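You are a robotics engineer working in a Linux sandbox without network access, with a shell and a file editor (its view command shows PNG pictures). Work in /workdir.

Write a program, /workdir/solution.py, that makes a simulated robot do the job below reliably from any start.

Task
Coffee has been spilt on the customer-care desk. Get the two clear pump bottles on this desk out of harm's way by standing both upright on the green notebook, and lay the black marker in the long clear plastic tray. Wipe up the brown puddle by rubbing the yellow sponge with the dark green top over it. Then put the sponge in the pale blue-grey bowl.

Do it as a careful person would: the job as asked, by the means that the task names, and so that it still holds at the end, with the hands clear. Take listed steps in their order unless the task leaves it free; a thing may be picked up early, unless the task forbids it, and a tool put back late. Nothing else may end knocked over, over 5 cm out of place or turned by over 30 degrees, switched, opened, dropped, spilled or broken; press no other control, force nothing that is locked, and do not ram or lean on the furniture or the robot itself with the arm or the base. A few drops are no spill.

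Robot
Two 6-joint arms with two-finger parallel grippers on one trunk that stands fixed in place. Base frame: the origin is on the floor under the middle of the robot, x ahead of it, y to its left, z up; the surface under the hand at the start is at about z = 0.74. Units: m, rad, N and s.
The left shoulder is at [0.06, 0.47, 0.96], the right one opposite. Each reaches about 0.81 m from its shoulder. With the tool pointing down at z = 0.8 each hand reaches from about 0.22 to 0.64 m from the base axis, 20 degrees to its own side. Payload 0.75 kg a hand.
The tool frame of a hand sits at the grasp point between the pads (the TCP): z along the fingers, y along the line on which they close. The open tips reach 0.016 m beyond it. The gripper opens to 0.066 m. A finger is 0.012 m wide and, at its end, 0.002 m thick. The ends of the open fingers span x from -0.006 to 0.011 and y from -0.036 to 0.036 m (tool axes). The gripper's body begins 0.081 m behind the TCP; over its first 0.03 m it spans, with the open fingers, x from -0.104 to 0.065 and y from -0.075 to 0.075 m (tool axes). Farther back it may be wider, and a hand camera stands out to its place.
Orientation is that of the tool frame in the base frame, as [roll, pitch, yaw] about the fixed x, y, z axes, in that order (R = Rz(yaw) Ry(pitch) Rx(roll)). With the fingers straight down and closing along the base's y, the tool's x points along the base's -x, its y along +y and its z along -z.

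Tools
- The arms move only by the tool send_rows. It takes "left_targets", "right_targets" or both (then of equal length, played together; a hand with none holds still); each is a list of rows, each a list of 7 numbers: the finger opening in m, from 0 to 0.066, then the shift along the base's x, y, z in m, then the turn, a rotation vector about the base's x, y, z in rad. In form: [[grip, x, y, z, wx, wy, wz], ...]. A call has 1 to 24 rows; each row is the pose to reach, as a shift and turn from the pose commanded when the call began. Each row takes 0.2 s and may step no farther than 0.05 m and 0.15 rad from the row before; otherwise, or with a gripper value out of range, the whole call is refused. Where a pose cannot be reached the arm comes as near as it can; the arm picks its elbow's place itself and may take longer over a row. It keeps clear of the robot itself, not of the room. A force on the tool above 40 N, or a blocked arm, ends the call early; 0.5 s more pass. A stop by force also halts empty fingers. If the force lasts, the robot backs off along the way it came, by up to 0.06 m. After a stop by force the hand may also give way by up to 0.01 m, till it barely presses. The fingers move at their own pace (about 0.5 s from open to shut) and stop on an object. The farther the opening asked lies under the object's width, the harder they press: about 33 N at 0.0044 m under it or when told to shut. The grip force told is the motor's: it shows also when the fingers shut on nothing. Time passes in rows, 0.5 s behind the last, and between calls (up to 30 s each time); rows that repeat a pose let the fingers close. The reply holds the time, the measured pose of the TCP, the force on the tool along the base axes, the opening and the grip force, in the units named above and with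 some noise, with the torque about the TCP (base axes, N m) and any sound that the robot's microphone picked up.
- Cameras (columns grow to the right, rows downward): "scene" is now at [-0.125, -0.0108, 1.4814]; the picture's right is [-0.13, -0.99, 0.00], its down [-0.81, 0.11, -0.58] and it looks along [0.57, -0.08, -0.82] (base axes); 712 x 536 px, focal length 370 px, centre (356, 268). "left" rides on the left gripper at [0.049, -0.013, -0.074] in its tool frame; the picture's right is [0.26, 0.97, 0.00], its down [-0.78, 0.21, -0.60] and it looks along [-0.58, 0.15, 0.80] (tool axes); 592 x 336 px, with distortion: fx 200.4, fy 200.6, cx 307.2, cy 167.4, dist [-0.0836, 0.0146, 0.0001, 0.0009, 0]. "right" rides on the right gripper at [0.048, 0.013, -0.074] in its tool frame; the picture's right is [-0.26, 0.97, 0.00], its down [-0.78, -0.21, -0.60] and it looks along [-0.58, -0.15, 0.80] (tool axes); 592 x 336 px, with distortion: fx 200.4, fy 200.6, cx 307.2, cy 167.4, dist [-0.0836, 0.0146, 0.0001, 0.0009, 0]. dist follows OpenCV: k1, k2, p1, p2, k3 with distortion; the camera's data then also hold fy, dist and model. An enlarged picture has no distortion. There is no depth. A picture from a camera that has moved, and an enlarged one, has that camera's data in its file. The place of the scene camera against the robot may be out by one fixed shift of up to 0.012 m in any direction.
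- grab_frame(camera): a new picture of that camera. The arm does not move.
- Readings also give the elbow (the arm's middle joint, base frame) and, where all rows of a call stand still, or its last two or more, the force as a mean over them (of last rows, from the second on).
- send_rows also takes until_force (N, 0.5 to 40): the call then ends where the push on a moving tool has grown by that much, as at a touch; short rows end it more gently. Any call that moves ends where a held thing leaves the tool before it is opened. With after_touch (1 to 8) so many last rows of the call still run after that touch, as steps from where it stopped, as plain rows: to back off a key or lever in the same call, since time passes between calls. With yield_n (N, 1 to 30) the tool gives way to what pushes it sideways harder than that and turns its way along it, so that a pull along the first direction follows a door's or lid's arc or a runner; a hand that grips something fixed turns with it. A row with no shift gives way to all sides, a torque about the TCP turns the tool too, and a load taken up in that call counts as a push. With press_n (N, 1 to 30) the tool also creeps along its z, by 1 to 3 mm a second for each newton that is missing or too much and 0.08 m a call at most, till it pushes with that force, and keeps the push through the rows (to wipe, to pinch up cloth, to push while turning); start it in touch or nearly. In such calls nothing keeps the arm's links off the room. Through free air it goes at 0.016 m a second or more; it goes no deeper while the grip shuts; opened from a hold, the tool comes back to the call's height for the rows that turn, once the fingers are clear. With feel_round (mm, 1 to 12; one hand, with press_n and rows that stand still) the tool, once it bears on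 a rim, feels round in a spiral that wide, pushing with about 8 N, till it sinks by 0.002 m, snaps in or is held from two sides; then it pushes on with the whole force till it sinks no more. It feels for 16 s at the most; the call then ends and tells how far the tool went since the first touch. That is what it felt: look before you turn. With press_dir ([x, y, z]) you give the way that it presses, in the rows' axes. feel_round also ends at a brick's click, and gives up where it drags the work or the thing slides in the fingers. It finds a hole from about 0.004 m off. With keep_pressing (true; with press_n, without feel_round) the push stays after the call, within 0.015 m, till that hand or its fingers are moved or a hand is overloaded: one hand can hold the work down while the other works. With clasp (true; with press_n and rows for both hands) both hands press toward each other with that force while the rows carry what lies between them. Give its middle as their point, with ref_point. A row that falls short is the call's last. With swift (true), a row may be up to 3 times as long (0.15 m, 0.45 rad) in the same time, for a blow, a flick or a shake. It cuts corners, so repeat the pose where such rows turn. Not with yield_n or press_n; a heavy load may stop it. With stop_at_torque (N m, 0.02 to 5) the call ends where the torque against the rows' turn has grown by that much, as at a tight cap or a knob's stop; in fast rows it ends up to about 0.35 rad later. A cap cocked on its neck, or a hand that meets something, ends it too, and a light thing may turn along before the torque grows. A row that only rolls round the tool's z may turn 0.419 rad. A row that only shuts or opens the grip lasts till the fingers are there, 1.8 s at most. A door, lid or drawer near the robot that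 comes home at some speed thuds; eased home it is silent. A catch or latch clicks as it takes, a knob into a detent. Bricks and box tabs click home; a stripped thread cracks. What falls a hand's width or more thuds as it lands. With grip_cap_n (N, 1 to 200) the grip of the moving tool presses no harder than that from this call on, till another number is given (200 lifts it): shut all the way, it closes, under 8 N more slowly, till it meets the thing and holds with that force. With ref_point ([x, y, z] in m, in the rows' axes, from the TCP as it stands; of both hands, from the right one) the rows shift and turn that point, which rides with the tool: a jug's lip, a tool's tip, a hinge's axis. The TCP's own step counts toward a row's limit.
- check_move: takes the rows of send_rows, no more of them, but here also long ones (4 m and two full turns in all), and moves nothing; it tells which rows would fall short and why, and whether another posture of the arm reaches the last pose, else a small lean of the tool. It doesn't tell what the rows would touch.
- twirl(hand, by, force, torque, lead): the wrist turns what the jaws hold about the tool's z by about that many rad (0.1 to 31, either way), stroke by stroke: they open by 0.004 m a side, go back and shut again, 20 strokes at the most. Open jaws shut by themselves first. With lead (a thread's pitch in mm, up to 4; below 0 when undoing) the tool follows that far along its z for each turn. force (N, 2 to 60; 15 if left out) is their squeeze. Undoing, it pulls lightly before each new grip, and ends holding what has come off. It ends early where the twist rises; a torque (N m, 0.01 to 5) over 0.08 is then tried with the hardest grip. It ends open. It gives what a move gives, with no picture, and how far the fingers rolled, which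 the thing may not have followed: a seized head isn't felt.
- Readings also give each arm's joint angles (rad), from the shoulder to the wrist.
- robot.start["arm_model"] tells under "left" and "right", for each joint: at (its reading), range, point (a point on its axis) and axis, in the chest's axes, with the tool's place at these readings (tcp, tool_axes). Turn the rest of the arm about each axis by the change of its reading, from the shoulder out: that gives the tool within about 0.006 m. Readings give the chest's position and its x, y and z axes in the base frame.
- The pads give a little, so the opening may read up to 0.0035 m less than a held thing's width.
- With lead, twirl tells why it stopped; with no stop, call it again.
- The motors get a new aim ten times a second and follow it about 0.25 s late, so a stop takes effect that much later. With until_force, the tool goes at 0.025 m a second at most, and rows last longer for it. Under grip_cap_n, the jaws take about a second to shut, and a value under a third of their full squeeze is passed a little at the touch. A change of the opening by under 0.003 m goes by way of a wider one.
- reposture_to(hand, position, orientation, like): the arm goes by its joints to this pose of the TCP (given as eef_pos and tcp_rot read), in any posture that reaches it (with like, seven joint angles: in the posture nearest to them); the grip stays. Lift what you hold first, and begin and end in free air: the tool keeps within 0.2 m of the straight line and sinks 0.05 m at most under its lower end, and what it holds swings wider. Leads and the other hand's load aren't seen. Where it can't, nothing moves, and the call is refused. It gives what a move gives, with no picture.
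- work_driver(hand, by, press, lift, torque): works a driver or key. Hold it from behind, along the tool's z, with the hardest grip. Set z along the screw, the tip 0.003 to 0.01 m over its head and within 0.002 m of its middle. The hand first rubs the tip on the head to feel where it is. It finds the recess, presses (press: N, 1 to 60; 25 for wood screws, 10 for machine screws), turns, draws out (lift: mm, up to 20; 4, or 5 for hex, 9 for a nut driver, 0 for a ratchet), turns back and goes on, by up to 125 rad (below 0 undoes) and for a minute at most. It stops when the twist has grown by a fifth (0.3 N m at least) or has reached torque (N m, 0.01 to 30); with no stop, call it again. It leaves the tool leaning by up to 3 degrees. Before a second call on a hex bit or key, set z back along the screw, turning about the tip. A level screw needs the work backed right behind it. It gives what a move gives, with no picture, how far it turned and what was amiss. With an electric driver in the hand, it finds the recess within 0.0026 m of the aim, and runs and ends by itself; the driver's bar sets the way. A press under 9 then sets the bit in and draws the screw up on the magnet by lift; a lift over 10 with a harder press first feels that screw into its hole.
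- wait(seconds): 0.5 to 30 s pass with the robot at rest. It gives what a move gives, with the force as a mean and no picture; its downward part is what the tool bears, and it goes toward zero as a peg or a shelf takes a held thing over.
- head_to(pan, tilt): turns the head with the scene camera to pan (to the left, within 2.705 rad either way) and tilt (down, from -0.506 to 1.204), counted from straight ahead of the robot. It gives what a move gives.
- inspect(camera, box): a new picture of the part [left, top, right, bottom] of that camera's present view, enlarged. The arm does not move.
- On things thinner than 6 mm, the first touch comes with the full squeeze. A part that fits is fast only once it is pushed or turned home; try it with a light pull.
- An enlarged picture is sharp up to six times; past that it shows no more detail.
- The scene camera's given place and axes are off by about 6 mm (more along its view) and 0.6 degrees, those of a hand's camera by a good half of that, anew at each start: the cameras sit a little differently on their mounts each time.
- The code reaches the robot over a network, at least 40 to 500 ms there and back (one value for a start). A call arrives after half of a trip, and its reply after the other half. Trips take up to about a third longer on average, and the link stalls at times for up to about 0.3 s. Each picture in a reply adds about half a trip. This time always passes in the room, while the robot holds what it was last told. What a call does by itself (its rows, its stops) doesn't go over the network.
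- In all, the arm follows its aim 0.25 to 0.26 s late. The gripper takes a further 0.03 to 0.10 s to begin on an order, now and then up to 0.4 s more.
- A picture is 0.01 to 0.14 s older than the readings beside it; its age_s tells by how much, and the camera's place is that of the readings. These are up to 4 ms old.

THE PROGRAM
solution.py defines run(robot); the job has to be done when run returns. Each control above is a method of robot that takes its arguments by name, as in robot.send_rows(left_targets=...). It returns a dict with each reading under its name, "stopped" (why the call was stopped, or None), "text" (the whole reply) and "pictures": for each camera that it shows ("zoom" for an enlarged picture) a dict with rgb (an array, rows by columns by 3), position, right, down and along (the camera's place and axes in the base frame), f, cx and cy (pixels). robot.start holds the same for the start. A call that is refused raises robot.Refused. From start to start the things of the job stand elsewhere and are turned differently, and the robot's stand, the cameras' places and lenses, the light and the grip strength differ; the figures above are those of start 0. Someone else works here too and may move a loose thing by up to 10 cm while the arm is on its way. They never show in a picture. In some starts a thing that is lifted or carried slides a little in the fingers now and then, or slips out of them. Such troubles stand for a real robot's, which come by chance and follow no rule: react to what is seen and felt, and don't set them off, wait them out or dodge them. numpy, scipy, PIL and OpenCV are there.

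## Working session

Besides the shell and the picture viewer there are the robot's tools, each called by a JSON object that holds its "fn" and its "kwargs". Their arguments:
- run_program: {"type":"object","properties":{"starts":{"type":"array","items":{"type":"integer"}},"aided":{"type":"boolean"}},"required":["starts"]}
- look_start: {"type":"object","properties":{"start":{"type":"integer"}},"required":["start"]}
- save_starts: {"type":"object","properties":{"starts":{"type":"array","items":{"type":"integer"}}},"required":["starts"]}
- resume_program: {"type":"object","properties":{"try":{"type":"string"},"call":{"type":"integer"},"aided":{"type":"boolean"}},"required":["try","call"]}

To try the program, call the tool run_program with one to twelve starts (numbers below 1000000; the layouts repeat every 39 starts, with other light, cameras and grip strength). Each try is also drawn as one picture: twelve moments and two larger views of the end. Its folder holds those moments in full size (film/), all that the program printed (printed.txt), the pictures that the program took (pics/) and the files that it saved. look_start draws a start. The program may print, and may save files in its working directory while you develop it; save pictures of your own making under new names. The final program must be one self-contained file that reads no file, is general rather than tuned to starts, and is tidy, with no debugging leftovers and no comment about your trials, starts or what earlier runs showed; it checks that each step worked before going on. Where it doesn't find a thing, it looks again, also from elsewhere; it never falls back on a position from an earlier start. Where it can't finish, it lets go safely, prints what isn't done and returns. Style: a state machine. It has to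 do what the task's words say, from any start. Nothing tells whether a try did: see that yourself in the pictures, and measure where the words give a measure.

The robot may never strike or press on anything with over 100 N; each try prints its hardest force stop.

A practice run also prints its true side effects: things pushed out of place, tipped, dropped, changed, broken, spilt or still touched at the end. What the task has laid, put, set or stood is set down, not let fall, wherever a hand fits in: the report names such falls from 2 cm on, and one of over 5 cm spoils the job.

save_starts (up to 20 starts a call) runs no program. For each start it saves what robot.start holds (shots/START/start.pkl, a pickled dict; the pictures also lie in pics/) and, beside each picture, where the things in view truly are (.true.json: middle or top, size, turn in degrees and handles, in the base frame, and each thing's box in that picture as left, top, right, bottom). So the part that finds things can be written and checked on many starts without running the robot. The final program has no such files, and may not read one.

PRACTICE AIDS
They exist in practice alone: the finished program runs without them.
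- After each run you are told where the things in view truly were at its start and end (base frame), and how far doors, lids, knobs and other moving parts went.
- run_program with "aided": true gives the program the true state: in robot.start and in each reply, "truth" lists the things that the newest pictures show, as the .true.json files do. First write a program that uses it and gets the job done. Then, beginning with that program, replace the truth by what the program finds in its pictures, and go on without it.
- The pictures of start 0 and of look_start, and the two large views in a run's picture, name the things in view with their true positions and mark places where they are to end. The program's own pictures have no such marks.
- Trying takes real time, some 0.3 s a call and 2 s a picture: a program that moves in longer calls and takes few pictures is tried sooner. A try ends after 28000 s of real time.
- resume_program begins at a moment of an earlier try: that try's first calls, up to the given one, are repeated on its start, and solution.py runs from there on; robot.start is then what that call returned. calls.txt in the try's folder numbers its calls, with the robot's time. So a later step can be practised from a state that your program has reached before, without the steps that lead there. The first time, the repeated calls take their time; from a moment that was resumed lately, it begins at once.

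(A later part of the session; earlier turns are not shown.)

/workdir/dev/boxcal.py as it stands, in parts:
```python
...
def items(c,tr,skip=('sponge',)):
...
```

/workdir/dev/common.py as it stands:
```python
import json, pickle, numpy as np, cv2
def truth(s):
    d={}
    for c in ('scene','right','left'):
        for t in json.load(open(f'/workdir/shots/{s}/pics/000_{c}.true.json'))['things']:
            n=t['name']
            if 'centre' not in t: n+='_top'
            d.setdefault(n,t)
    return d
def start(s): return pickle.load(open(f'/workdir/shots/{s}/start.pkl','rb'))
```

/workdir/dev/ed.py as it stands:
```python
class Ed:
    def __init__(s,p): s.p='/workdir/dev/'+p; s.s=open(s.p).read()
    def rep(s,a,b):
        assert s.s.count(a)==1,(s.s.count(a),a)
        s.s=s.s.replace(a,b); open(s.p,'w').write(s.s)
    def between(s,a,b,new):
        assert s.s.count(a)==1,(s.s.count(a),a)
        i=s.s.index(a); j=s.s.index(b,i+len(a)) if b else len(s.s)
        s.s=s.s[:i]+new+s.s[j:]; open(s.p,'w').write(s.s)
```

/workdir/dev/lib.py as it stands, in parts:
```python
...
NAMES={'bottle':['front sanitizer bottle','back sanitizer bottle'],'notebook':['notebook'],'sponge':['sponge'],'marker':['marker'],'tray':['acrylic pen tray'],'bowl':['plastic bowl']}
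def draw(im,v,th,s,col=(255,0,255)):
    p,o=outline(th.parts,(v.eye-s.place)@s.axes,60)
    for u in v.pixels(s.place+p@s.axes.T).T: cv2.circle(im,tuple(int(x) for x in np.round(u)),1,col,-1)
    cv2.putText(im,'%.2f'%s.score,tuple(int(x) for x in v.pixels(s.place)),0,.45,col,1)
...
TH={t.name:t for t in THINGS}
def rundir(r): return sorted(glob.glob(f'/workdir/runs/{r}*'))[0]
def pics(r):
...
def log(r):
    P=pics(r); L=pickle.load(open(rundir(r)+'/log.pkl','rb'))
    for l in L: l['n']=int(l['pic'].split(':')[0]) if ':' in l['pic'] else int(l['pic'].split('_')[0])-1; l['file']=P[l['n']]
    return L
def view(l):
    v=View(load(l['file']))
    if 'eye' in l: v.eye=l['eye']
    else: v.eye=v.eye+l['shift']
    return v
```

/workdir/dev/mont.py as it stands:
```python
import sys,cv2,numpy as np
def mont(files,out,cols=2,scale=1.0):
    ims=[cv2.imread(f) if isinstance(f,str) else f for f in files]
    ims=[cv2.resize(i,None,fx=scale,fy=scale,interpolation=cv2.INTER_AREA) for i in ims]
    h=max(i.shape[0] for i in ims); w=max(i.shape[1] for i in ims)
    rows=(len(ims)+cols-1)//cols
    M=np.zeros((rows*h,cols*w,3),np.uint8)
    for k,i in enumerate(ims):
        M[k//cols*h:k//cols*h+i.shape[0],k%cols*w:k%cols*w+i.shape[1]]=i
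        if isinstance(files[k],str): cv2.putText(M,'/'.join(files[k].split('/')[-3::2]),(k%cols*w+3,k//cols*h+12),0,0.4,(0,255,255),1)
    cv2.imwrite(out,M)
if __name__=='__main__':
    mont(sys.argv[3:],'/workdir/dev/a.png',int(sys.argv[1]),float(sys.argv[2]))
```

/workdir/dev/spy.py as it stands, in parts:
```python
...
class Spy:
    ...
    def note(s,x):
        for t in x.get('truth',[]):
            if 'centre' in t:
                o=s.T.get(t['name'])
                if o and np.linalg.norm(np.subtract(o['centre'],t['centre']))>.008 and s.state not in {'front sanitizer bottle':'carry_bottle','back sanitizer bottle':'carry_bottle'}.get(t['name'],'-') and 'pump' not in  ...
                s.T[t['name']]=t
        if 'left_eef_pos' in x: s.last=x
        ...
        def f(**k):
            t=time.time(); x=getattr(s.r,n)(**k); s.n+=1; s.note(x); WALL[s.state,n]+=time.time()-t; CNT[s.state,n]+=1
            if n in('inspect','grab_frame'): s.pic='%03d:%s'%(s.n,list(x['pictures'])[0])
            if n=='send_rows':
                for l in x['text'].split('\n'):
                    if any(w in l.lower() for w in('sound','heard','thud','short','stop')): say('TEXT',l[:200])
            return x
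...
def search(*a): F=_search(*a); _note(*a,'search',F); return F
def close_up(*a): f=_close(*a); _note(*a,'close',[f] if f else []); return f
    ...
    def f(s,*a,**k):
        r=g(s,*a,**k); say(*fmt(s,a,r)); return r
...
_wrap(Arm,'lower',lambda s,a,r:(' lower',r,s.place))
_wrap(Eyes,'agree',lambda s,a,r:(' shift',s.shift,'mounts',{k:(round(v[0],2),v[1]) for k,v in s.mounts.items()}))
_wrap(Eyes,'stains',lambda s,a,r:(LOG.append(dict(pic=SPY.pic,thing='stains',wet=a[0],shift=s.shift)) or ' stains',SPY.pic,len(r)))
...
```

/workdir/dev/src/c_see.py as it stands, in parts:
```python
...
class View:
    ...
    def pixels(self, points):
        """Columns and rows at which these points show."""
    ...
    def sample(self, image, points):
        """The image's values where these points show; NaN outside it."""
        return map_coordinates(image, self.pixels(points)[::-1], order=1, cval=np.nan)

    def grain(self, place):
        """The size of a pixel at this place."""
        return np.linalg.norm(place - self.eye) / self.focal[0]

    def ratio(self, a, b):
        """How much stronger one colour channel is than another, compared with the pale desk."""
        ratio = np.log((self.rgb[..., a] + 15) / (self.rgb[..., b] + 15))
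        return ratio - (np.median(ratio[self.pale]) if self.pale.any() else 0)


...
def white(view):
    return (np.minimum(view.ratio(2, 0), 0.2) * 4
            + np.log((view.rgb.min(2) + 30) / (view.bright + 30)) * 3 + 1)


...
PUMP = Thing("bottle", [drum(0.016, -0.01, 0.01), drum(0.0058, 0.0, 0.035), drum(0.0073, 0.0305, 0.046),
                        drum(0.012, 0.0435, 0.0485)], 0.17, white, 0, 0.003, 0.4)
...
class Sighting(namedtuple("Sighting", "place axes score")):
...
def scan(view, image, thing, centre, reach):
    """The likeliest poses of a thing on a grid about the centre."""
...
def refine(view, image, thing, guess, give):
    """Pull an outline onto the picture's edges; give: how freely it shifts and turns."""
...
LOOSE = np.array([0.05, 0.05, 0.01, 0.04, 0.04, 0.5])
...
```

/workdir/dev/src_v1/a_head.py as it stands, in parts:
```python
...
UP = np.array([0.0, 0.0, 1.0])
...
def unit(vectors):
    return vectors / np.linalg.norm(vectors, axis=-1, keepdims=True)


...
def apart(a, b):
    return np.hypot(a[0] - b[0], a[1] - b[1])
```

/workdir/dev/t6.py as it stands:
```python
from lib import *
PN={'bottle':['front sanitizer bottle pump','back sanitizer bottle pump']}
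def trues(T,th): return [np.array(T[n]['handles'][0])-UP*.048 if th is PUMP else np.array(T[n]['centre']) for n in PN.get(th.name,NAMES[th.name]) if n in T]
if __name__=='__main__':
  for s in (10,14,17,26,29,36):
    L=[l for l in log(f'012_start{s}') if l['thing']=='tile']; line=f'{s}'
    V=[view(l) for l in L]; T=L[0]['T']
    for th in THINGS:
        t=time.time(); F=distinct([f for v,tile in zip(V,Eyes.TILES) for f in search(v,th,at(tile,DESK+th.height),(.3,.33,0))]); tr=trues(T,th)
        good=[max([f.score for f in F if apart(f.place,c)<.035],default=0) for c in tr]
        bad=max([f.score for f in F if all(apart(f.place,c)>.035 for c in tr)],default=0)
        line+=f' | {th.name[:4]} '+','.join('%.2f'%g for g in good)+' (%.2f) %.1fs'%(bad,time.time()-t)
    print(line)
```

View /workdir/runs/013_start2/film.png

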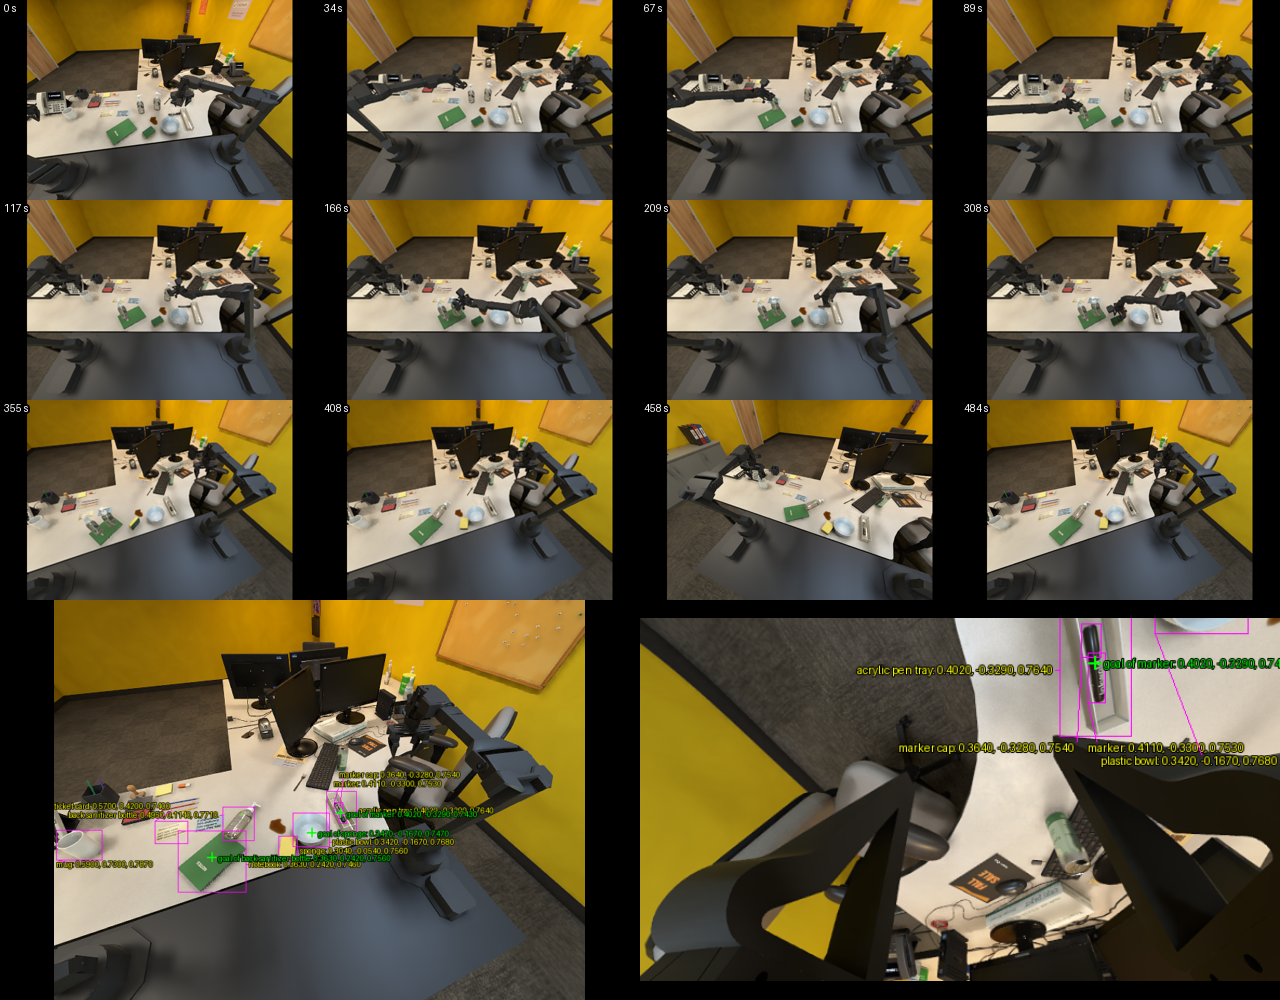

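```bash
cd /workdir/dev; sed -i '/MOVED pencil/d;/MOVED marker cap/d' ../runs/013_*/out.txt; python - <<'E'
from ed import Ed
e=Ed('spy.py')
e.between("                if o and np.linalg","                s.T[t['name']]=t","""                k=[k for k in('bottle','marker','sponge','notebook','bowl','tray') if t['name'].endswith(k)]
                if o and k and np.linalg.norm(np.subtract(o['centre'],t['centre']))>.008 and s.state not in dict(bottle='carry_bottle stand_bottle',marker='lay_marker',sponge='wipe stow_sponge').get(k[0],'').split(): print(s.n,'MOVED',t['name'],o['centre'],t['centre'],t.get('tilt'),file=OUT)
""")
e.rep("(' shift',s.shift,'mounts',{k:(round(v[0],2),v[1]) for k,v in s.mounts.items()})","(' shift',s.shift)")
E
grep -E "^(2|3|5|146|147) " ../runs/013_start2/calls.txt | cut -c1-260; for s in 2 3 14 29; do sed -n 2,3p ../runs/013_start$s/out.txt | cut -c1-80; done; sed -n '/STATE fetch_bottle/,/STATE stand/p' ../runs/013_start3/out.txt | head -44 | cut -c1-125; grep -rn -i "reposture" e*.py base0.py b_arm_old.py | cut -c1-200 | head
```

```text
2 1.2 s reposture_to
3 5.0 s send_rows
5 6.3 s reposture_to
146 267.1 s send_rows
147 268.1 s reposture_to
3   go l [0.33 0.52 1.08] p90 s0 n2 err [-0.3  0.7  1. ] F [9.6, 1.7, 5.2] gap 0
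6   go r [ 0.33 -0.52  1.08] p90 s0 n2 err [ 1.8 -0.8  1.9] F [4.9, -2.3, 2.9] g
4   go l [0.33 0.52 1.08] p90 s0 n2 err [-0.1  0.  -0.2] F [-1.6, -0.1, -2.4] ga
7   go r [ 0.33 -0.52  1.08] p90 s0 n2 err [ 1.7  0.5 -1.6] F [5.4, -0.3, 2.0] g
3   go l [0.33 0.52 1.08] p90 s0 n2 err [ 0.5  0.3 -0.6] F [-2.5, -0.5, -4.8] ga
6   go r [ 0.33 -0.52  1.08] p90 s0 n2 err [-0.8 -1.   0.5] F [-1.1, 0.1, -1.8] 
3   go l [0.33 0.52 1.08] p90 s0 n2 err [ 0.8 -0.1 -0.7] F [6.2, 0.6, 3.7] gap 0
7   go r [ 0.33 -0.52  1.08] p90 s0 n2 err [1.2 0.  0.5] F [-0.2, 0.6, -2.1] gap
11 STATE fetch_bottle t=15 cpu 14
12   go l [0.5078 0.0371 1.024 ] p30 s0 n3 err [-0.3 -0.3  0.1] F [-2.2, 0.5, -1.3] gap 0.066 0.0
13  see 013:left bottle 0.51 0.09 0.02 [ 0.5786 -0.0473  0.91  ] h-44 tilt0.0 [ 20. -22.  -3.]
14   go l [0.5149 0.0301 0.934 ] p30 s0 n1 err [ 0.1  0.4 -2.3] F [4.8, -5.3, -0.8] gap 0.066 0.1
15   go l [0.5257 0.0197 0.914 ] p30 s0 n1 err [-0.  -0.1 -0.8] F [-1.4, 1.6, -3.1] gap 0.066 0.1
16  see 016:left bottle 0.89 [ 0.5594 -0.0239  0.9204] h-60 tilt3.4 [0. 1. 7.]
16  shift [ 0.002  -0.0016  0.    ] mounts {'left': (np.float64(0.64), array([-0.002 , -0.0014, -0.0047])), 'right': (np.floa
17   go l [ 0.5409 -0.0056  0.9244] p30 s0 n1 err [-0.6 -0.8  1.1] F [1.8, -1.4, -2.0] gap 0.066 0.0
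18  see 018:left bottle 0.87 [ 0.5601 -0.0254  0.9197] h-37 tilt2.4 [ 1. -0.  7.]
19   go l [ 0.5594 -0.0247  0.9237] p30 s0 n1 err [-1.1 -0.2 -0.9] F [-8.9, 9.3, -3.2] gap 0.066 0.1
20  see 020:left bottle 0.66 [ 0.5474 -0.0413  0.9188] h-54 tilt1.1 [-12. -16.   6.]
21   go l [ 0.5468 -0.0406  0.9228] p30 s0 n1 err [ 0.3  0.2 -0.5] F [2.4, -0.7, -2.9] gap 0.066 0.0
22  see 022:left bottle 0.55 [ 0.5483 -0.0396  0.9185] h-42 tilt0.1 [-11. -15.   5.]
23 MOVED front sanitizer bottle [0.559, -0.025, 0.835] [0.543, -0.035, 0.835] 1
23  jaws 0.0 gap 0.0282 32.1
23 STATE carry_bottle t=52 cpu 17
24   go l [ 0.5474 -0.0401  0.9513] p30 s0 n1 err [-1.8  0.8 -7.8] F [-9.4, 7.9, -7.7] gap 0.0282 32.6
25  see 025:left bottle 0.59 [ 0.5445 -0.0416  0.9211] h-34 tilt1.7 [  1.  -7. -14.]
25  sag 0.0186 0.0282
26   go l [ 0.5474 -0.0401  0.9699] p30 s0 n1 err [-0.4 -0.9 -3. ] F [4.8, -6.0, -3.2] gap 0.0282 31.8
27  see 027:left bottle 0.53 [ 0.5446 -0.0424  0.9444] h-48 tilt0.1 [ -0.  -6. -14.]
27  sag 0.0186 0.0282
28  see 028:zoom bottle 0.76 0.22 0.11 [ 0.6616 -0.0998  0.91  ] h-0 tilt0.0 [4. 2. 5.]
29  see 029:zoom notebook 0.87 0.16 0.10 [0.3639 0.1484 0.752 ] h58 tilt0.0 [12. -2.  6.]
30   go l [ 0.5225 -0.0038  0.9699] p30 s0 n1 err [-0.8  0.8 -4.7] F [3.3, -3.1, -3.0] gap 0.0282 31.6
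31  see 031:left bottle 0.54 [ 0.5186 -0.0065  0.9431] h-38 tilt0.9 [ -0.  -8. -13.]
31  sag 0.0182 0.0282
32   go l [0.498  0.0335 0.9695] p30 s0 n1 err [ 0.7 -0.6 -0.9] F [4.4, -5.4, -2.7] gap 0.0282 32.3
33  see 033:left bottle 0.52 [0.4936 0.0285 0.9466] h-34 tilt0.5 [ -2.  -8. -13.]
33  sag 0.0181 0.0282
34   go l [0.4735 0.0707 0.9694] p30 s0 n1 err [-1.   0.4 -1.3] F [1.3, -2.4, -5.0] gap 0.0282 31.8
35  see 035:left bottle 0.52 [0.4661 0.0764 0.9502] h-40 tilt0.9 [-4.  1. -9.]
35  sag 0.0141 0.0282
36   go l [0.4491 0.1079 0.9654] p30 s0 n1 err [ 0.8  1.1 -0.5] F [0.4, 1.3, -6.1] gap 0.0282 31.9
37  see 037:left bottle 0.60 [0.4489 0.1071 0.9419] h-47 tilt1.8 [  2.  -6. -14.]
37  sag 0.0191 0.0282
38   go l [0.4491 0.1079 0.9704] p30 s0 n1 err [-1.3  0.4 -2.2] F [-2.9, 2.4, -7.6] gap 0.0282 32.1
39  see 039:left bottle 0.57 [0.4475 0.1064 0.9454] h-26 tilt2.2 [  2.  -6. -15.]
39  sag 0.0189 0.0282
40   go l [0.4246 0.1451 0.9702] p30 s0 n1 err [-1.  -0.7  1.2] F [2.3, -2.9, -4.2] gap 0.0282 31.6
41  see 041:left bottle 0.56 [0.4219 0.1441 0.949 ] h-41 tilt0.6 [  1.  -5. -14.]
41  sag 0.0186 0.0282
42   go l [0.4001 0.1824 0.9699] p30 s0 n1 err [0.8 0.7 0.1] F [4.3, -2.1, -3.6] gap 0.0282 32.2
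43  see 043:left bottle 0.52 [0.4012 0.1854 0.935 ] h-31 tilt0.1 [  3.  -2. -27.]
b_arm_old.py:88:            self.read(self.robot.reposture_to(
```

```bash
cd /workdir/dev; cat > t9.py <<'E'
# re-run the searches of a logged run: t9.py RUN thing hand|head [first last]
from lib import *
from t6 import trues
def redo(l,v=None):
    th=TH[l['thing']]; v=v or view(l)
    if l.get('kind')=='close' or ('give' in l and l['give'][2]>0): f=close_up(v,th,l['centre'],l['reach']); return [f] if f else []
    return search(v,th,l['centre'],np.max(l['reach']))
if __name__=='__main__':
  run,name,kind=sys.argv[1:4]; lo,hi=(map(int,sys.argv[4:6]) if len(sys.argv)>4 else (0,9999)); ims=[]
  for l in log(run):
    if l['thing']!=name or ('zoom' in l['pic'])!=(kind=='head') or not lo<=l['n']<=hi: continue
    th=TH[name]; v=view(l); F=redo(l,v); tr=trues(l['T'],th)
    old=l['fits'][0] if l['fits'] else None
    print(l['n'],l['state'][:9],'old %.2f'%(old[2] if old else 0),np.array([f.score for f in F[:3]]).round(2),*((np.round(min((F[0].place-t for t in tr),key=np.linalg.norm)*1000,1) if tr else F[0].place,'h%.0f'%np.degrees(F[0].heading)) if F else ()))
    im=np.uint8(v.rgb[...,::-1]).copy()
    if F: draw(im,v,th,F[0])
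    im=im[:300,140:470].copy() if kind=='hand' else cv2.resize(im,None,fx=.5,fy=.5,interpolation=cv2.INTER_AREA)
    cv2.putText(im,str(l['n']),(3,15),0,.5,(0,255,255),1); ims.append(im)
  mont(ims[:16],'a.png',4,1)
E
python t9.py 013_start3 bottle hand 0 33
```

```text
13 fetch_bot old 0.51 [0.51 0.09 0.02] [ 19.6 -22.3  -3. ] h-44
16 fetch_bot old 0.89 [0.89] [0.4 1.1 7.4] h-60
18 fetch_bot old 0.87 [0.87] [ 1.1 -0.4  6.7] h-37
20 fetch_bot old 0.66 [0.66] [-11.6 -16.3   5.8] h-54
22 fetch_bot old 0.55 [0.55] [-10.7 -14.6   5.5] h-42
25 carry_bot old 0.59 [0.59] [  0.5  -6.6 -13.9] h-34
27 carry_bot old 0.53 [0.53] [ -0.4  -6.4 -13.6] h-48
31 carry_bot old 0.54 [0.54] [ -0.4  -7.5 -12.9] h-38
33 carry_bot old 0.52 [0.52] [ -2.4  -7.5 -13.4] h-34
```

View /workdir/dev/a.png

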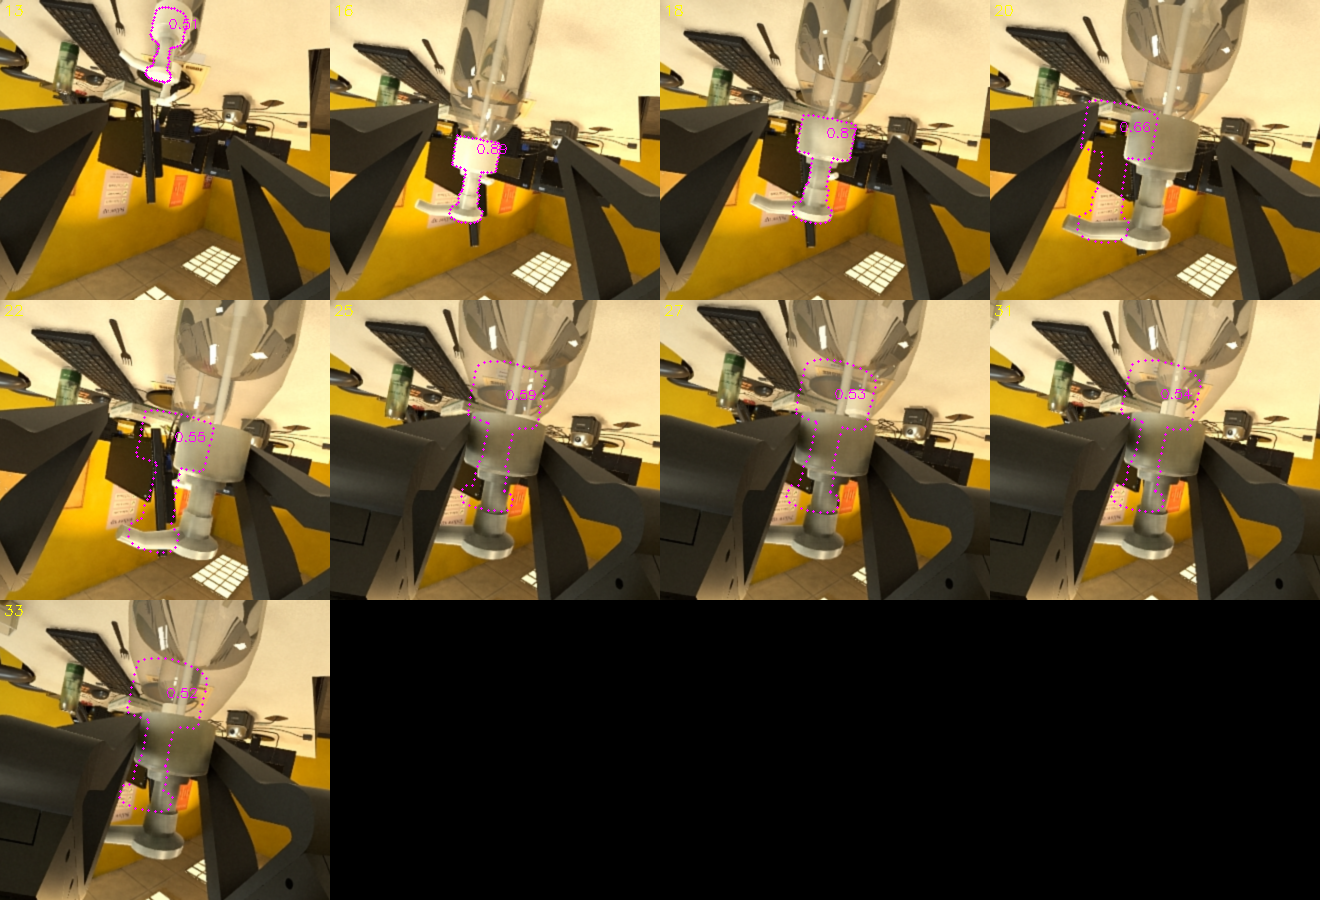

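```bash
cd /workdir/dev; cat > t11.py <<'E'
import lib
from lib import *
def collars(T): return [np.array(T[n]['centre'])+UP*d for n,d in zip(NAMES['bottle'],(.0785,.0745)) if n in T]
def data(runs):
    D=[]
    for r in runs:
        for l in log(r):
            if l['thing']=='bottle' and 'zoom' not in l['pic'] and l.get('kind')!='search':
                t=min(collars(l['T']),key=lambda t:apart(t,l['centre']))
                if l['reach'][0]>.03 and l['fits']: off=l['fits'][0][0]-t
                kind='far' if l['reach'][0]>.03 else 'near' if l['state']=='fetch_bottle' else 'held'
                D.append((r,l['n'],kind,view(l),t+off,l['reach']))
    return D
def variant(neg,tan):
    def contrast(view,image,points,steps,wire):
        d=view.sample(image,points-steps)-view.sample(image,points+steps)
        t=np.cross(steps,unit(points-view.eye)); e=abs(view.sample(image,points-t)-view.sample(image,points+t))
        return np.nan_to_num(np.maximum(d,neg*d)-tan*e)
    return contrast
if __name__=='__main__':
  D=data(['011','013_start2','013_start3','013_start14','013_start29']); D=[d for i,d in enumerate(D) if d[2]!='held' or i%2]
  for v in ((1,0),(1,1),(-1,1),(-.5,1),(-1,2),(0,1)):
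    lib.contrast=variant(*v); R={'far':[],'near':[],'held':[]}
    for r,n,kind,vw,t,reach in D:
        im=white(vw); c=t-UP*.018*(kind=='held')
        F=[refine(vw,im,PUMP,g,LOOSE) for g in scan(vw,im,PUMP,c,reach)]
        ok=lambda f: abs(f.place[2]-t[2])<.006 and apart(f.place,t)<.009
        R[kind].append((max([f.score for f in F if ok(f)],default=0),max([f.score for f in F if not ok(f)],default=0)))
    print(v,*['%s n%d true %.2f/%.2f false %.2f/%.2f wrong %d |'%(k,len(a),np.min(a,0)[0],np.mean(a,0)[0],np.mean(a,0)[1],np.max(a,0)[1],sum(x[0]<=x[1] for x in a)) for k,a in R.items()])
E
sed -i "s#return sorted(glob.glob(f'/workdir/runs/{r}\*'))\[0\]#return sorted(glob.glob(f'/workdir/runs/{r}*'),key=len)[0]#" lib.py; python t11.py
```

```text
(1, 0) far n9 true 0.69/0.87 false 0.70/0.79 wrong 1 | near n22 true 0.00/0.68 false 0.40/0.68 wrong 5 | held n45 true 0.00/0.51 false 0.58/0.70 wrong 20 |
(1, 1) far n9 true 0.51/0.77 false 0.34/0.56 wrong 0 | near n22 true 0.00/0.60 false 0.03/0.42 wrong 5 | held n45 true 0.00/0.37 false 0.05/0.42 wrong 21 |
(-1, 1) far n9 true 0.00/0.76 false 0.64/0.76 wrong 1 | near n22 true 0.00/0.68 false 0.34/0.66 wrong 5 | held n45 true 0.00/0.56 false 0.44/0.82 wrong 13 |
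(-0.5, 1) far n9 true 0.52/0.80 false 0.62/0.70 wrong 1 | near n22 true 0.00/0.64 false 0.18/0.58 wrong 5 | held n45 true 0.00/0.47 false 0.30/0.79 wrong 18 |
(-1, 2) far n9 true 0.00/0.66 false 0.30/0.63 wrong 1 | near n22 true 0.00/0.57 false 0.07/0.54 wrong 6 | held n45 true 0.00/0.33 false 0.01/0.38 wrong 24 |
(0, 1) far n9 true 0.52/0.78 false 0.43/0.62 wrong 1 | near n22 true 0.00/0.62 false 0.08/0.53 wrong 5 | held n45 true 0.00/0.42 false 0.12/0.44 wrong 19 |
```

```bash
cd /workdir/dev; for s in 2 14 29 3; do echo "== $s"; awk '/STATE/{st=$3} (st=="fetch_bottle" && /see|jaws|shift/) || /lower/ && st=="stand_bottle"' ../runs/013_start$s/out.txt | cut -c1-92; grep " sag " ../runs/013_start$s/out.txt | awk '{printf "%d/%d ",$3*1000,$4*1000}'; echo; done
```

```text
== 2
12  see 012:left bottle 0.55 0.12 0.11 [0.5446 0.0887 0.91  ] h-22 tilt0.0 [-1. 11. -3.]
15  see 015:left bottle 0.92 [0.5582 0.083  0.9075] h-8 tilt1.3 [12.  5. -5.]
15  shift [0.0082 0.0043 0.    ] mounts {'left': (np.float64(0.64), array([ 0.0029, -0.0003,
17  see 017:left bottle 0.75 [0.5572 0.0834 0.9087] h-38 tilt1.1 [11.  5. -4.]
19  see 019:left bottle 0.85 [0.5569 0.0824 0.9096] h-41 tilt1.9 [11.  4. -3.]
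20  jaws 0.0 gap 0.0293 25.5
50  lower True [0.3611 0.2943 0.9259]
58  see 058:right bottle 0.42 0.12 0.10 [ 0.5746 -0.0712  0.91  ] h38 tilt0.0 [1. 9. 5.]
61  see 061:right bottle 0.95 [ 0.5659 -0.0723  0.9126] h13 tilt1.5 [-8.  8.  8.]
61  shift [0.0026 0.0048 0.    ] mounts {'left': (np.float64(0.64), array([ 0.0029, -0.0003,
63  see 063:right bottle 0.96 [ 0.5645 -0.0747  0.9118] h36 tilt1.8 [-9.  5.  7.]
65  see 065:right bottle 0.85 [ 0.5671 -0.0737  0.9116] h37 tilt1.3 [-7.  6.  7.]
67  see 067:right bottle 0.86 [ 0.5673 -0.074   0.9118] h59 tilt1.3 [-7.  6.  7.]
68  jaws 0.0 gap 0.0309 25.3
97  lower True [0.3829 0.1993 0.9319]
12/29 12/29 12/29 12/29 10/29 12/29 10/29 13/29 13/29 13/29 1/30 1/30 1/30 19/30 18/30 38/30 1/30 1/30 1/30 1/30 1/30 
== 14
12  see 012:left bottle 0.74 0.07 [0.5276 0.1091 0.91  ] h-36 tilt0.0 [  6. -10.  -3.]
15  see 015:left bottle 0.71 [0.5248 0.1046 0.9172] h-41 tilt1.2 [  3. -14.   4.]
16  see 016:zoom bottle 0.82 0.76 0.19 [0.6339 0.0739 0.91  ] h5 tilt0.0 [ 9. -0.  5.]
16  shift [-0.0064 -0.0141  0.    ] mounts {'left': (np.float64(0.64), array([0.0021, 0.0022
18  see 018:left bottle 0.80 [0.521  0.1105 0.9147] h-42 tilt1.3 [-1. -9.  2.]
20  see 020:left bottle 0.80 [0.5214 0.1107 0.9146] h-43 tilt2.6 [-1. -8.  2.]
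21  jaws 0.0 gap 0.0311 27.4
42  lower True [0.3692 0.2895 0.9331]
50  see 050:left bottle 0.71 0.25 0.16 [0.6237 0.07   0.91  ] h-41 tilt0.0 [-1. -4.  5.]
53  see 053:left bottle 0.86 [0.6234 0.0655 0.9072] h-13 tilt0.6 [-2. -8.  2.]
53  shift [-0.0141 -0.0088  0.    ] mounts {'left': (np.float64(0.64), array([0.0021, 0.0022
55  see 055:left bottle 0.85 [0.6237 0.0661 0.9068] h-26 tilt0.2 [-1. -8.  2.]
57  see 057:left bottle 0.95 [0.6253 0.0654 0.9065] h-40 tilt1.9 [ 0. -9.  2.]
58  jaws 0.0 gap 0.0309 27.4
91  lower True [0.2811 0.2656 0.9262]
0/31 0/31 0/31 0/31 0/31 0/31 0/31 0/30 0/30 0/30 0/30 0/31 1/31 0/31 0/31 1/31 1/31 1/31 2/31 1/31 
== 29
13  see 013:left bottle 0.52 0.43 0.14 [0.3573 0.3997 0.91  ] h-4 tilt0.0 [-9.  2. -3.]
16  see 016:left bottle 0.73 [0.3914 0.3866 0.8941] h-0 tilt1.1 [ 25. -11. -19.]
17  see 017:zoom bottle 0.64 0.22 0.15 [0.3687 0.4035 0.91  ] h36 tilt0.0 [ 3.  6. -3.]
17  shift [ 0.0092 -0.028   0.    ] mounts {'left': (np.float64(0.64), array([-0.002 , -0.00
19  see 019:left bottle 0.63 [0.3804 0.3997 0.9011] h-4 tilt1.7 [ 14.   2. -12.]
21  see 021:left bottle 0.85 [0.3684 0.3984 0.9089] h-9 tilt0.3 [ 2.  0. -4.]
23  see 023:left bottle 0.71 [0.3674 0.4003 0.9094] h-3 tilt2.3 [ 1.  2. -4.]
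24  jaws 0.0 gap 0.0314 20.7
45  lower True [0.2392 0.2627 0.9274]
0/31 0/31 0/31 0/31 0/31 0/31 0/31 
== 3
13  see 013:left bottle 0.51 0.09 0.02 [ 0.5786 -0.0473  0.91  ] h-44 tilt0.0 [ 20. -22.  -3
16  see 016:left bottle 0.89 [ 0.5594 -0.0239  0.9204] h-60 tilt3.4 [0. 1. 7.]
16  shift [ 0.002  -0.0016  0.    ] mounts {'left': (np.float64(0.64), array([-0.002 , -0.00
18  see 018:left bottle 0.87 [ 0.5601 -0.0254  0.9197] h-37 tilt2.4 [ 1. -0.  7.]
20  see 020:left bottle 0.66 [ 0.5474 -0.0413  0.9188] h-54 tilt1.1 [-12. -16.   6.]
22  see 022:left bottle 0.55 [ 0.5483 -0.0396  0.9185] h-42 tilt0.1 [-11. -15.   5.]
23  jaws 0.0 gap 0.0282 32.1
53  lower True [0.4012 0.1799 0.9358]
61  see 061:right bottle 0.78 0.05 [ 0.6688 -0.0885  0.91  ] h31 tilt0.0 [11. 13.  5.]
64  see 064:right bottle 0.93 [ 0.6541 -0.0986  0.9153] h39 tilt3.3 [-4.  3. 10.]
64  shift [ 0.0023 -0.0012  0.    ] mounts {'left': (np.float64(0.64), array([-0.002 , -0.00
66  see 066:right bottle 0.92 [ 0.6533 -0.0975  0.9132] h19 tilt3.7 [-5.  5.  8.]
68  see 068:right bottle 0.96 [ 0.6537 -0.0999  0.9121] h26 tilt4.3 [-4.  2.  7.]
69  jaws 0.0 gap 0.0312 31.0
102  lower True [0.352  0.1012 0.9474]
18/28 18/28 18/28 18/28 14/28 19/28 18/28 18/28 31/28 15/28 0/31 4/30 10/30 10/30 10/30 10/30 10/30 10/30 10/30 17/30 17/30 17/30 17/30 
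```

```bash
cd /workdir/dev; cat > t12.py <<'E'
from lib import *
ims=[]
for a in sys.argv[1:]:
    r,ns=a.split(':'); L={l['n']:l for l in log(r)}
    for n in map(int,ns.split(',')):
        l=L[min((k for k in L if 'zoom' not in L[k]['pic']),key=lambda k:abs(k-n))]; v=view(l); im=cv2.imread(l['file'])
        if l['fits']: draw(im,v,TH[l['thing']],Sighting(*l['fits'][0]))
        im=im[:290,170:450].copy(); cv2.putText(im,'%s %d'%(r[4:],l['n']),(3,15),0,.5,(0,0,255),1); ims.append(im)
mont(ims,'a.png',5,1)
E
python t12.py 013_start2:17,22,45,73,80 013_start14:15,18,30 013_start29:16,19,21,30 013_start3:70,80,94
```

```text
(no output)
```

View /workdir/dev/a.png

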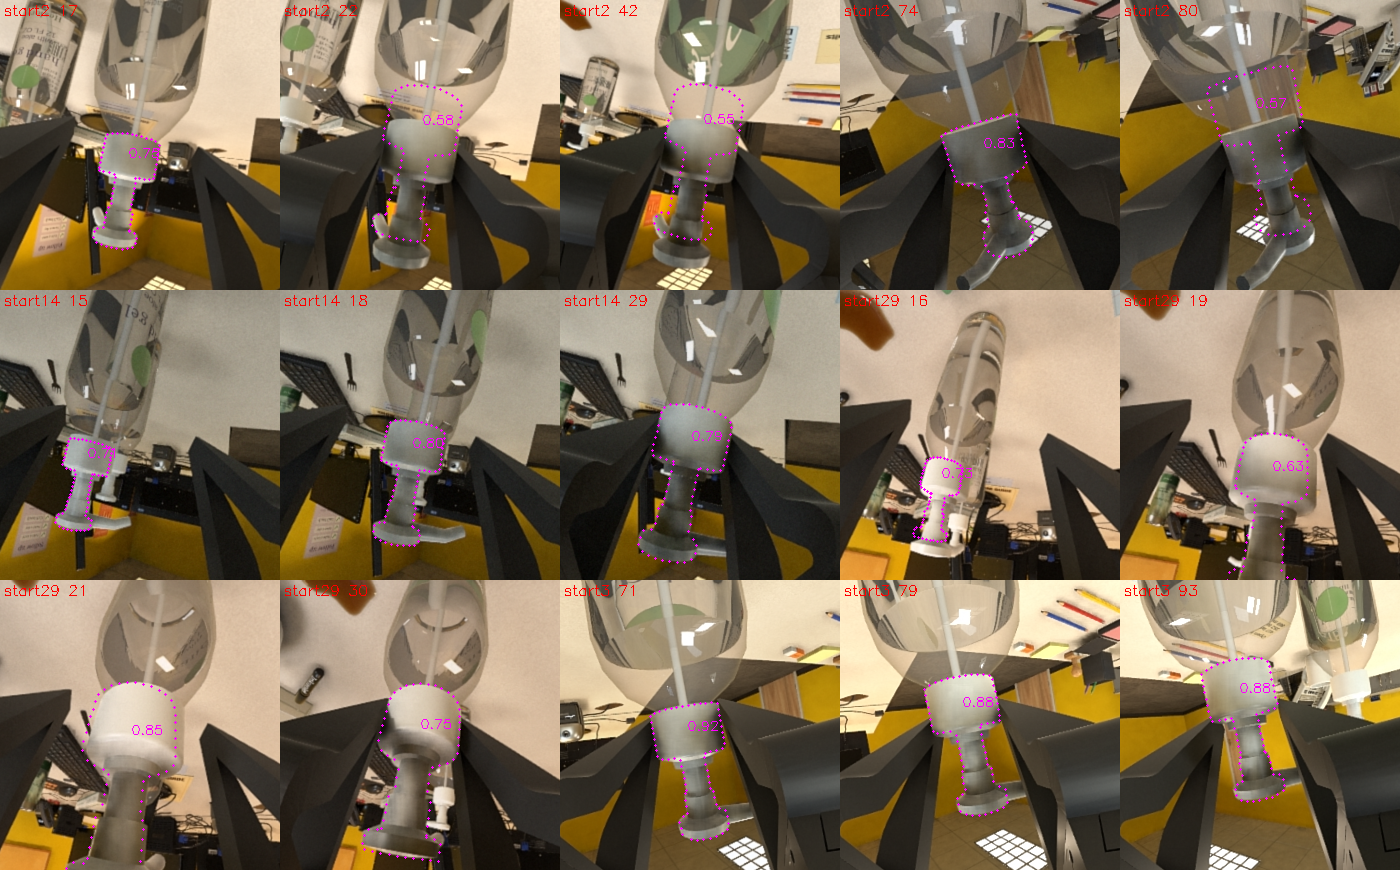

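```bash
cd /workdir/dev; cat > t11.py <<'E'
import lib
from lib import *
def collars(T): return [np.array(T[n]['centre'])+UP*d for n,d in zip(NAMES['bottle'],(.0785,.0745)) if n in T]
def data(runs,every=3):
    D=[]
    for r in runs:
        groups=[]
        for l in log(r):
            if l['thing']=='bottle' and 'zoom' not in l['pic'] and l.get('kind')!='search':
                if l['reach'][0]>.03: groups.append([])
                groups[-1].append((l,min(collars(l['T']),key=lambda t:apart(t,l['centre']))))
        for g in groups:
            good=[l['fits'][0][0]-t for l,t in g if l['fits'] and l['fits'][0][2]>(.795 if r<'014' else .55) and l['state']=='fetch_bottle']
            if not good: continue
            off=np.median(good,0)
            for i,(l,t) in enumerate(g):
                kind='far' if l['reach'][0]>.03 else 'near' if l['state']=='fetch_bottle' else 'held'
                if kind!='held' or i%every==0: D.append((r,l['n'],kind,view(l),t+off,l['reach']))
    return D
def variant(neg,tan):
    def contrast(view,image,points,steps,wire):
        d=view.sample(image,points-steps)-view.sample(image,points+steps)
        t=np.cross(steps,unit(points-view.eye)); e=abs(view.sample(image,points-t)-view.sample(image,points+t))
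        return np.nan_to_num(np.maximum(d,neg*d)-tan*e)
    return contrast
def tint(kc,kl,cap,k2):
    return lambda v: np.minimum(v.ratio(2,0),.4)*kc+kl*np.log(np.minimum(v.rgb.min(2),cap*v.bright)+30)+k2*np.log(v.rgb.min(2)+30)
def evaluate(D,tn,label):
    R={'far':[],'near':[],'held':[]}; bad=[]
    for r,n,kind,vw,t,reach in D:
        im=tn(vw); c=t-UP*.018*(kind=='held')+[.001,.0013,.001]
        F=[refine(vw,im,PUMP,g,LOOSE) for g in scan(vw,im,PUMP._replace(tint=None),c,np.minimum(reach,[.024,.024,1]))]
        ok=lambda f: np.linalg.norm(vw.pixels(f.place)-vw.pixels(t))*vw.grain(t)<.0065 and np.linalg.norm(f.place-t)<.014
        R[kind].append((max([f.score for f in F if ok(f)],default=0),max([f.score for f in F if not ok(f)],default=0)))
        if R[kind][-1][0]<=R[kind][-1][1]: bad.append('%s:%d'%(r[9:],n))
    print(label,*['%s true %.2f/%.2f false %.2f/%.2f wrong %d |'%(k,np.min(a,0)[0],np.mean(a,0)[0],np.mean(a,0)[1],np.max(a,0)[1],sum(x[0]<=x[1] for x in a)) for k,a in R.items()],*bad[:7],flush=True)
if __name__=='__main__':
  D=data(['011','013_start2','013_start3','013_start14','013_start29']); print(len(D))
  for t in ((4,0,1,3),(8,3,.4,0),(8,3,.3,.7),(14,3,.3,1)):
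    for v in ((1,1),(0,.7),(-.6,1)):
        lib.contrast=variant(*v); evaluate(D,tint(*t),(t,v))
E
python t11.py
```

```text
64
((4, 0, 1, 3), (1, 1)) far true 0.51/0.77 false 0.21/0.47 wrong 0 | near true 0.48/0.73 false 0.00/0.00 wrong 0 | held true 0.00/0.63 false 0.04/0.30 wrong 2 | 3:31 29:38
((4, 0, 1, 3), (0, 0.7)) far true 0.60/0.82 false 0.41/0.55 wrong 0 | near true 0.56/0.79 false 0.06/0.49 wrong 0 | held true 0.59/0.74 false 0.32/0.43 wrong 0 |
((4, 0, 1, 3), (-0.6, 1)) far true 0.72/0.82 false 0.51/0.65 wrong 0 | near true 0.60/0.82 false 0.15/0.60 wrong 0 | held true 0.68/0.79 false 0.34/0.48 wrong 0 |
((8, 3, 0.4, 0), (1, 1)) far true 0.52/0.74 false 0.36/0.58 wrong 0 | near true 0.51/0.75 false 0.00/0.00 wrong 0 | held true 0.54/0.70 false 0.01/0.26 wrong 0 |
((8, 3, 0.4, 0), (0, 0.7)) far true 0.59/0.80 false 0.53/0.66 wrong 0 | near true 0.58/0.79 false 0.12/0.58 wrong 0 | held true 0.66/0.77 false 0.27/0.51 wrong 0 |
((8, 3, 0.4, 0), (-0.6, 1)) far true 0.64/0.79 false 0.57/0.68 wrong 0 | near true 0.59/0.80 false 0.23/0.69 wrong 0 | held true 0.69/0.80 false 0.31/0.43 wrong 0 |
((8, 3, 0.3, 0.7), (1, 1)) far true 0.50/0.76 false 0.29/0.57 wrong 0 | near true 0.50/0.75 false 0.00/0.00 wrong 0 | held true 0.53/0.70 false 0.01/0.28 wrong 0 |
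((8, 3, 0.3, 0.7), (0, 0.7)) far true 0.62/0.81 false 0.52/0.64 wrong 0 | near true 0.59/0.80 false 0.13/0.58 wrong 0 | held true 0.66/0.77 false 0.26/0.43 wrong 0 |
((8, 3, 0.3, 0.7), (-0.6, 1)) far true 0.67/0.81 false 0.57/0.69 wrong 0 | near true 0.59/0.81 false 0.16/0.68 wrong 0 | held true 0.64/0.80 false 0.34/0.53 wrong 0 |
((14, 3, 0.3, 1), (1, 1)) far true 0.51/0.77 false 0.39/0.62 wrong 0 | near true 0.55/0.77 false 0.00/0.00 wrong 0 | held true 0.00/0.68 false 0.04/0.46 wrong 1 | :103
((14, 3, 0.3, 1), (0, 0.7)) far true 0.65/0.84 false 0.54/0.67 wrong 0 | near true 0.64/0.82 false 0.12/0.61 wrong 0 | held true 0.67/0.79 false 0.30/0.58 wrong 0 |
((14, 3, 0.3, 1), (-0.6, 1)) far true 0.74/0.85 false 0.62/0.70 wrong 0 | near true 0.69/0.84 false 0.17/0.71 wrong 0 | held true 0.66/0.82 false 0.40/0.59 wrong 0 |
```

```bash
cd /workdir/dev; grep -A7 "TEXT" ../runs/011_start1/out.txt | cut -c1-110 | head -20; grep -l "stopped" ../runs/*/printed.txt ../runs/*/out.txt; grep -A6 "stopped" ../runs/009_start39/out.txt | cut -c1-160 | head -20; grep "find notebook" ../runs/013_start29/out.txt | head -3; python t9.py 013_start29 notebook head 0 50
```

```text
../runs/003_start0/printed.txt
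../runs/005_start0/printed.txt
../runs/006_start0/printed.txt
../runs/008_start0/printed.txt
../runs/009_start39/printed.txt
../runs/013_start2/printed.txt
../runs/013_start2/out.txt
11  find notebook True 0.34 [0.2054 0.3215 0.752 ] h55 tilt0.0 [3. 0. 6.]
51  find notebook False 0.34 [0.2146 0.2935 0.752 ] h55 tilt0.0 [ 13. -27.   6.]
55  find notebook False 0.34 [0.2146 0.2935 0.752 ] h55 tilt0.0 [ 13. -27.   6.]
10 survey old 0.01 [0.01] [ 593.1 -241.5    6. ] h6
11 survey old 0.34 [0.34 0.12 0.11] [3.4 0.5 6. ] h55
28 carry_bot old 0.17 [0.17 0.11 0.1 ] [ 12.4 -27.6   6. ] h55
41 carry_bot old 0.07 [0.07 0.06 0.06] [101.1 -33.4   6. ] h90
50 survey old 0.00 []
50 survey old 0.01 [0.01] [ 599.9 -270.2    6. ] h6
```

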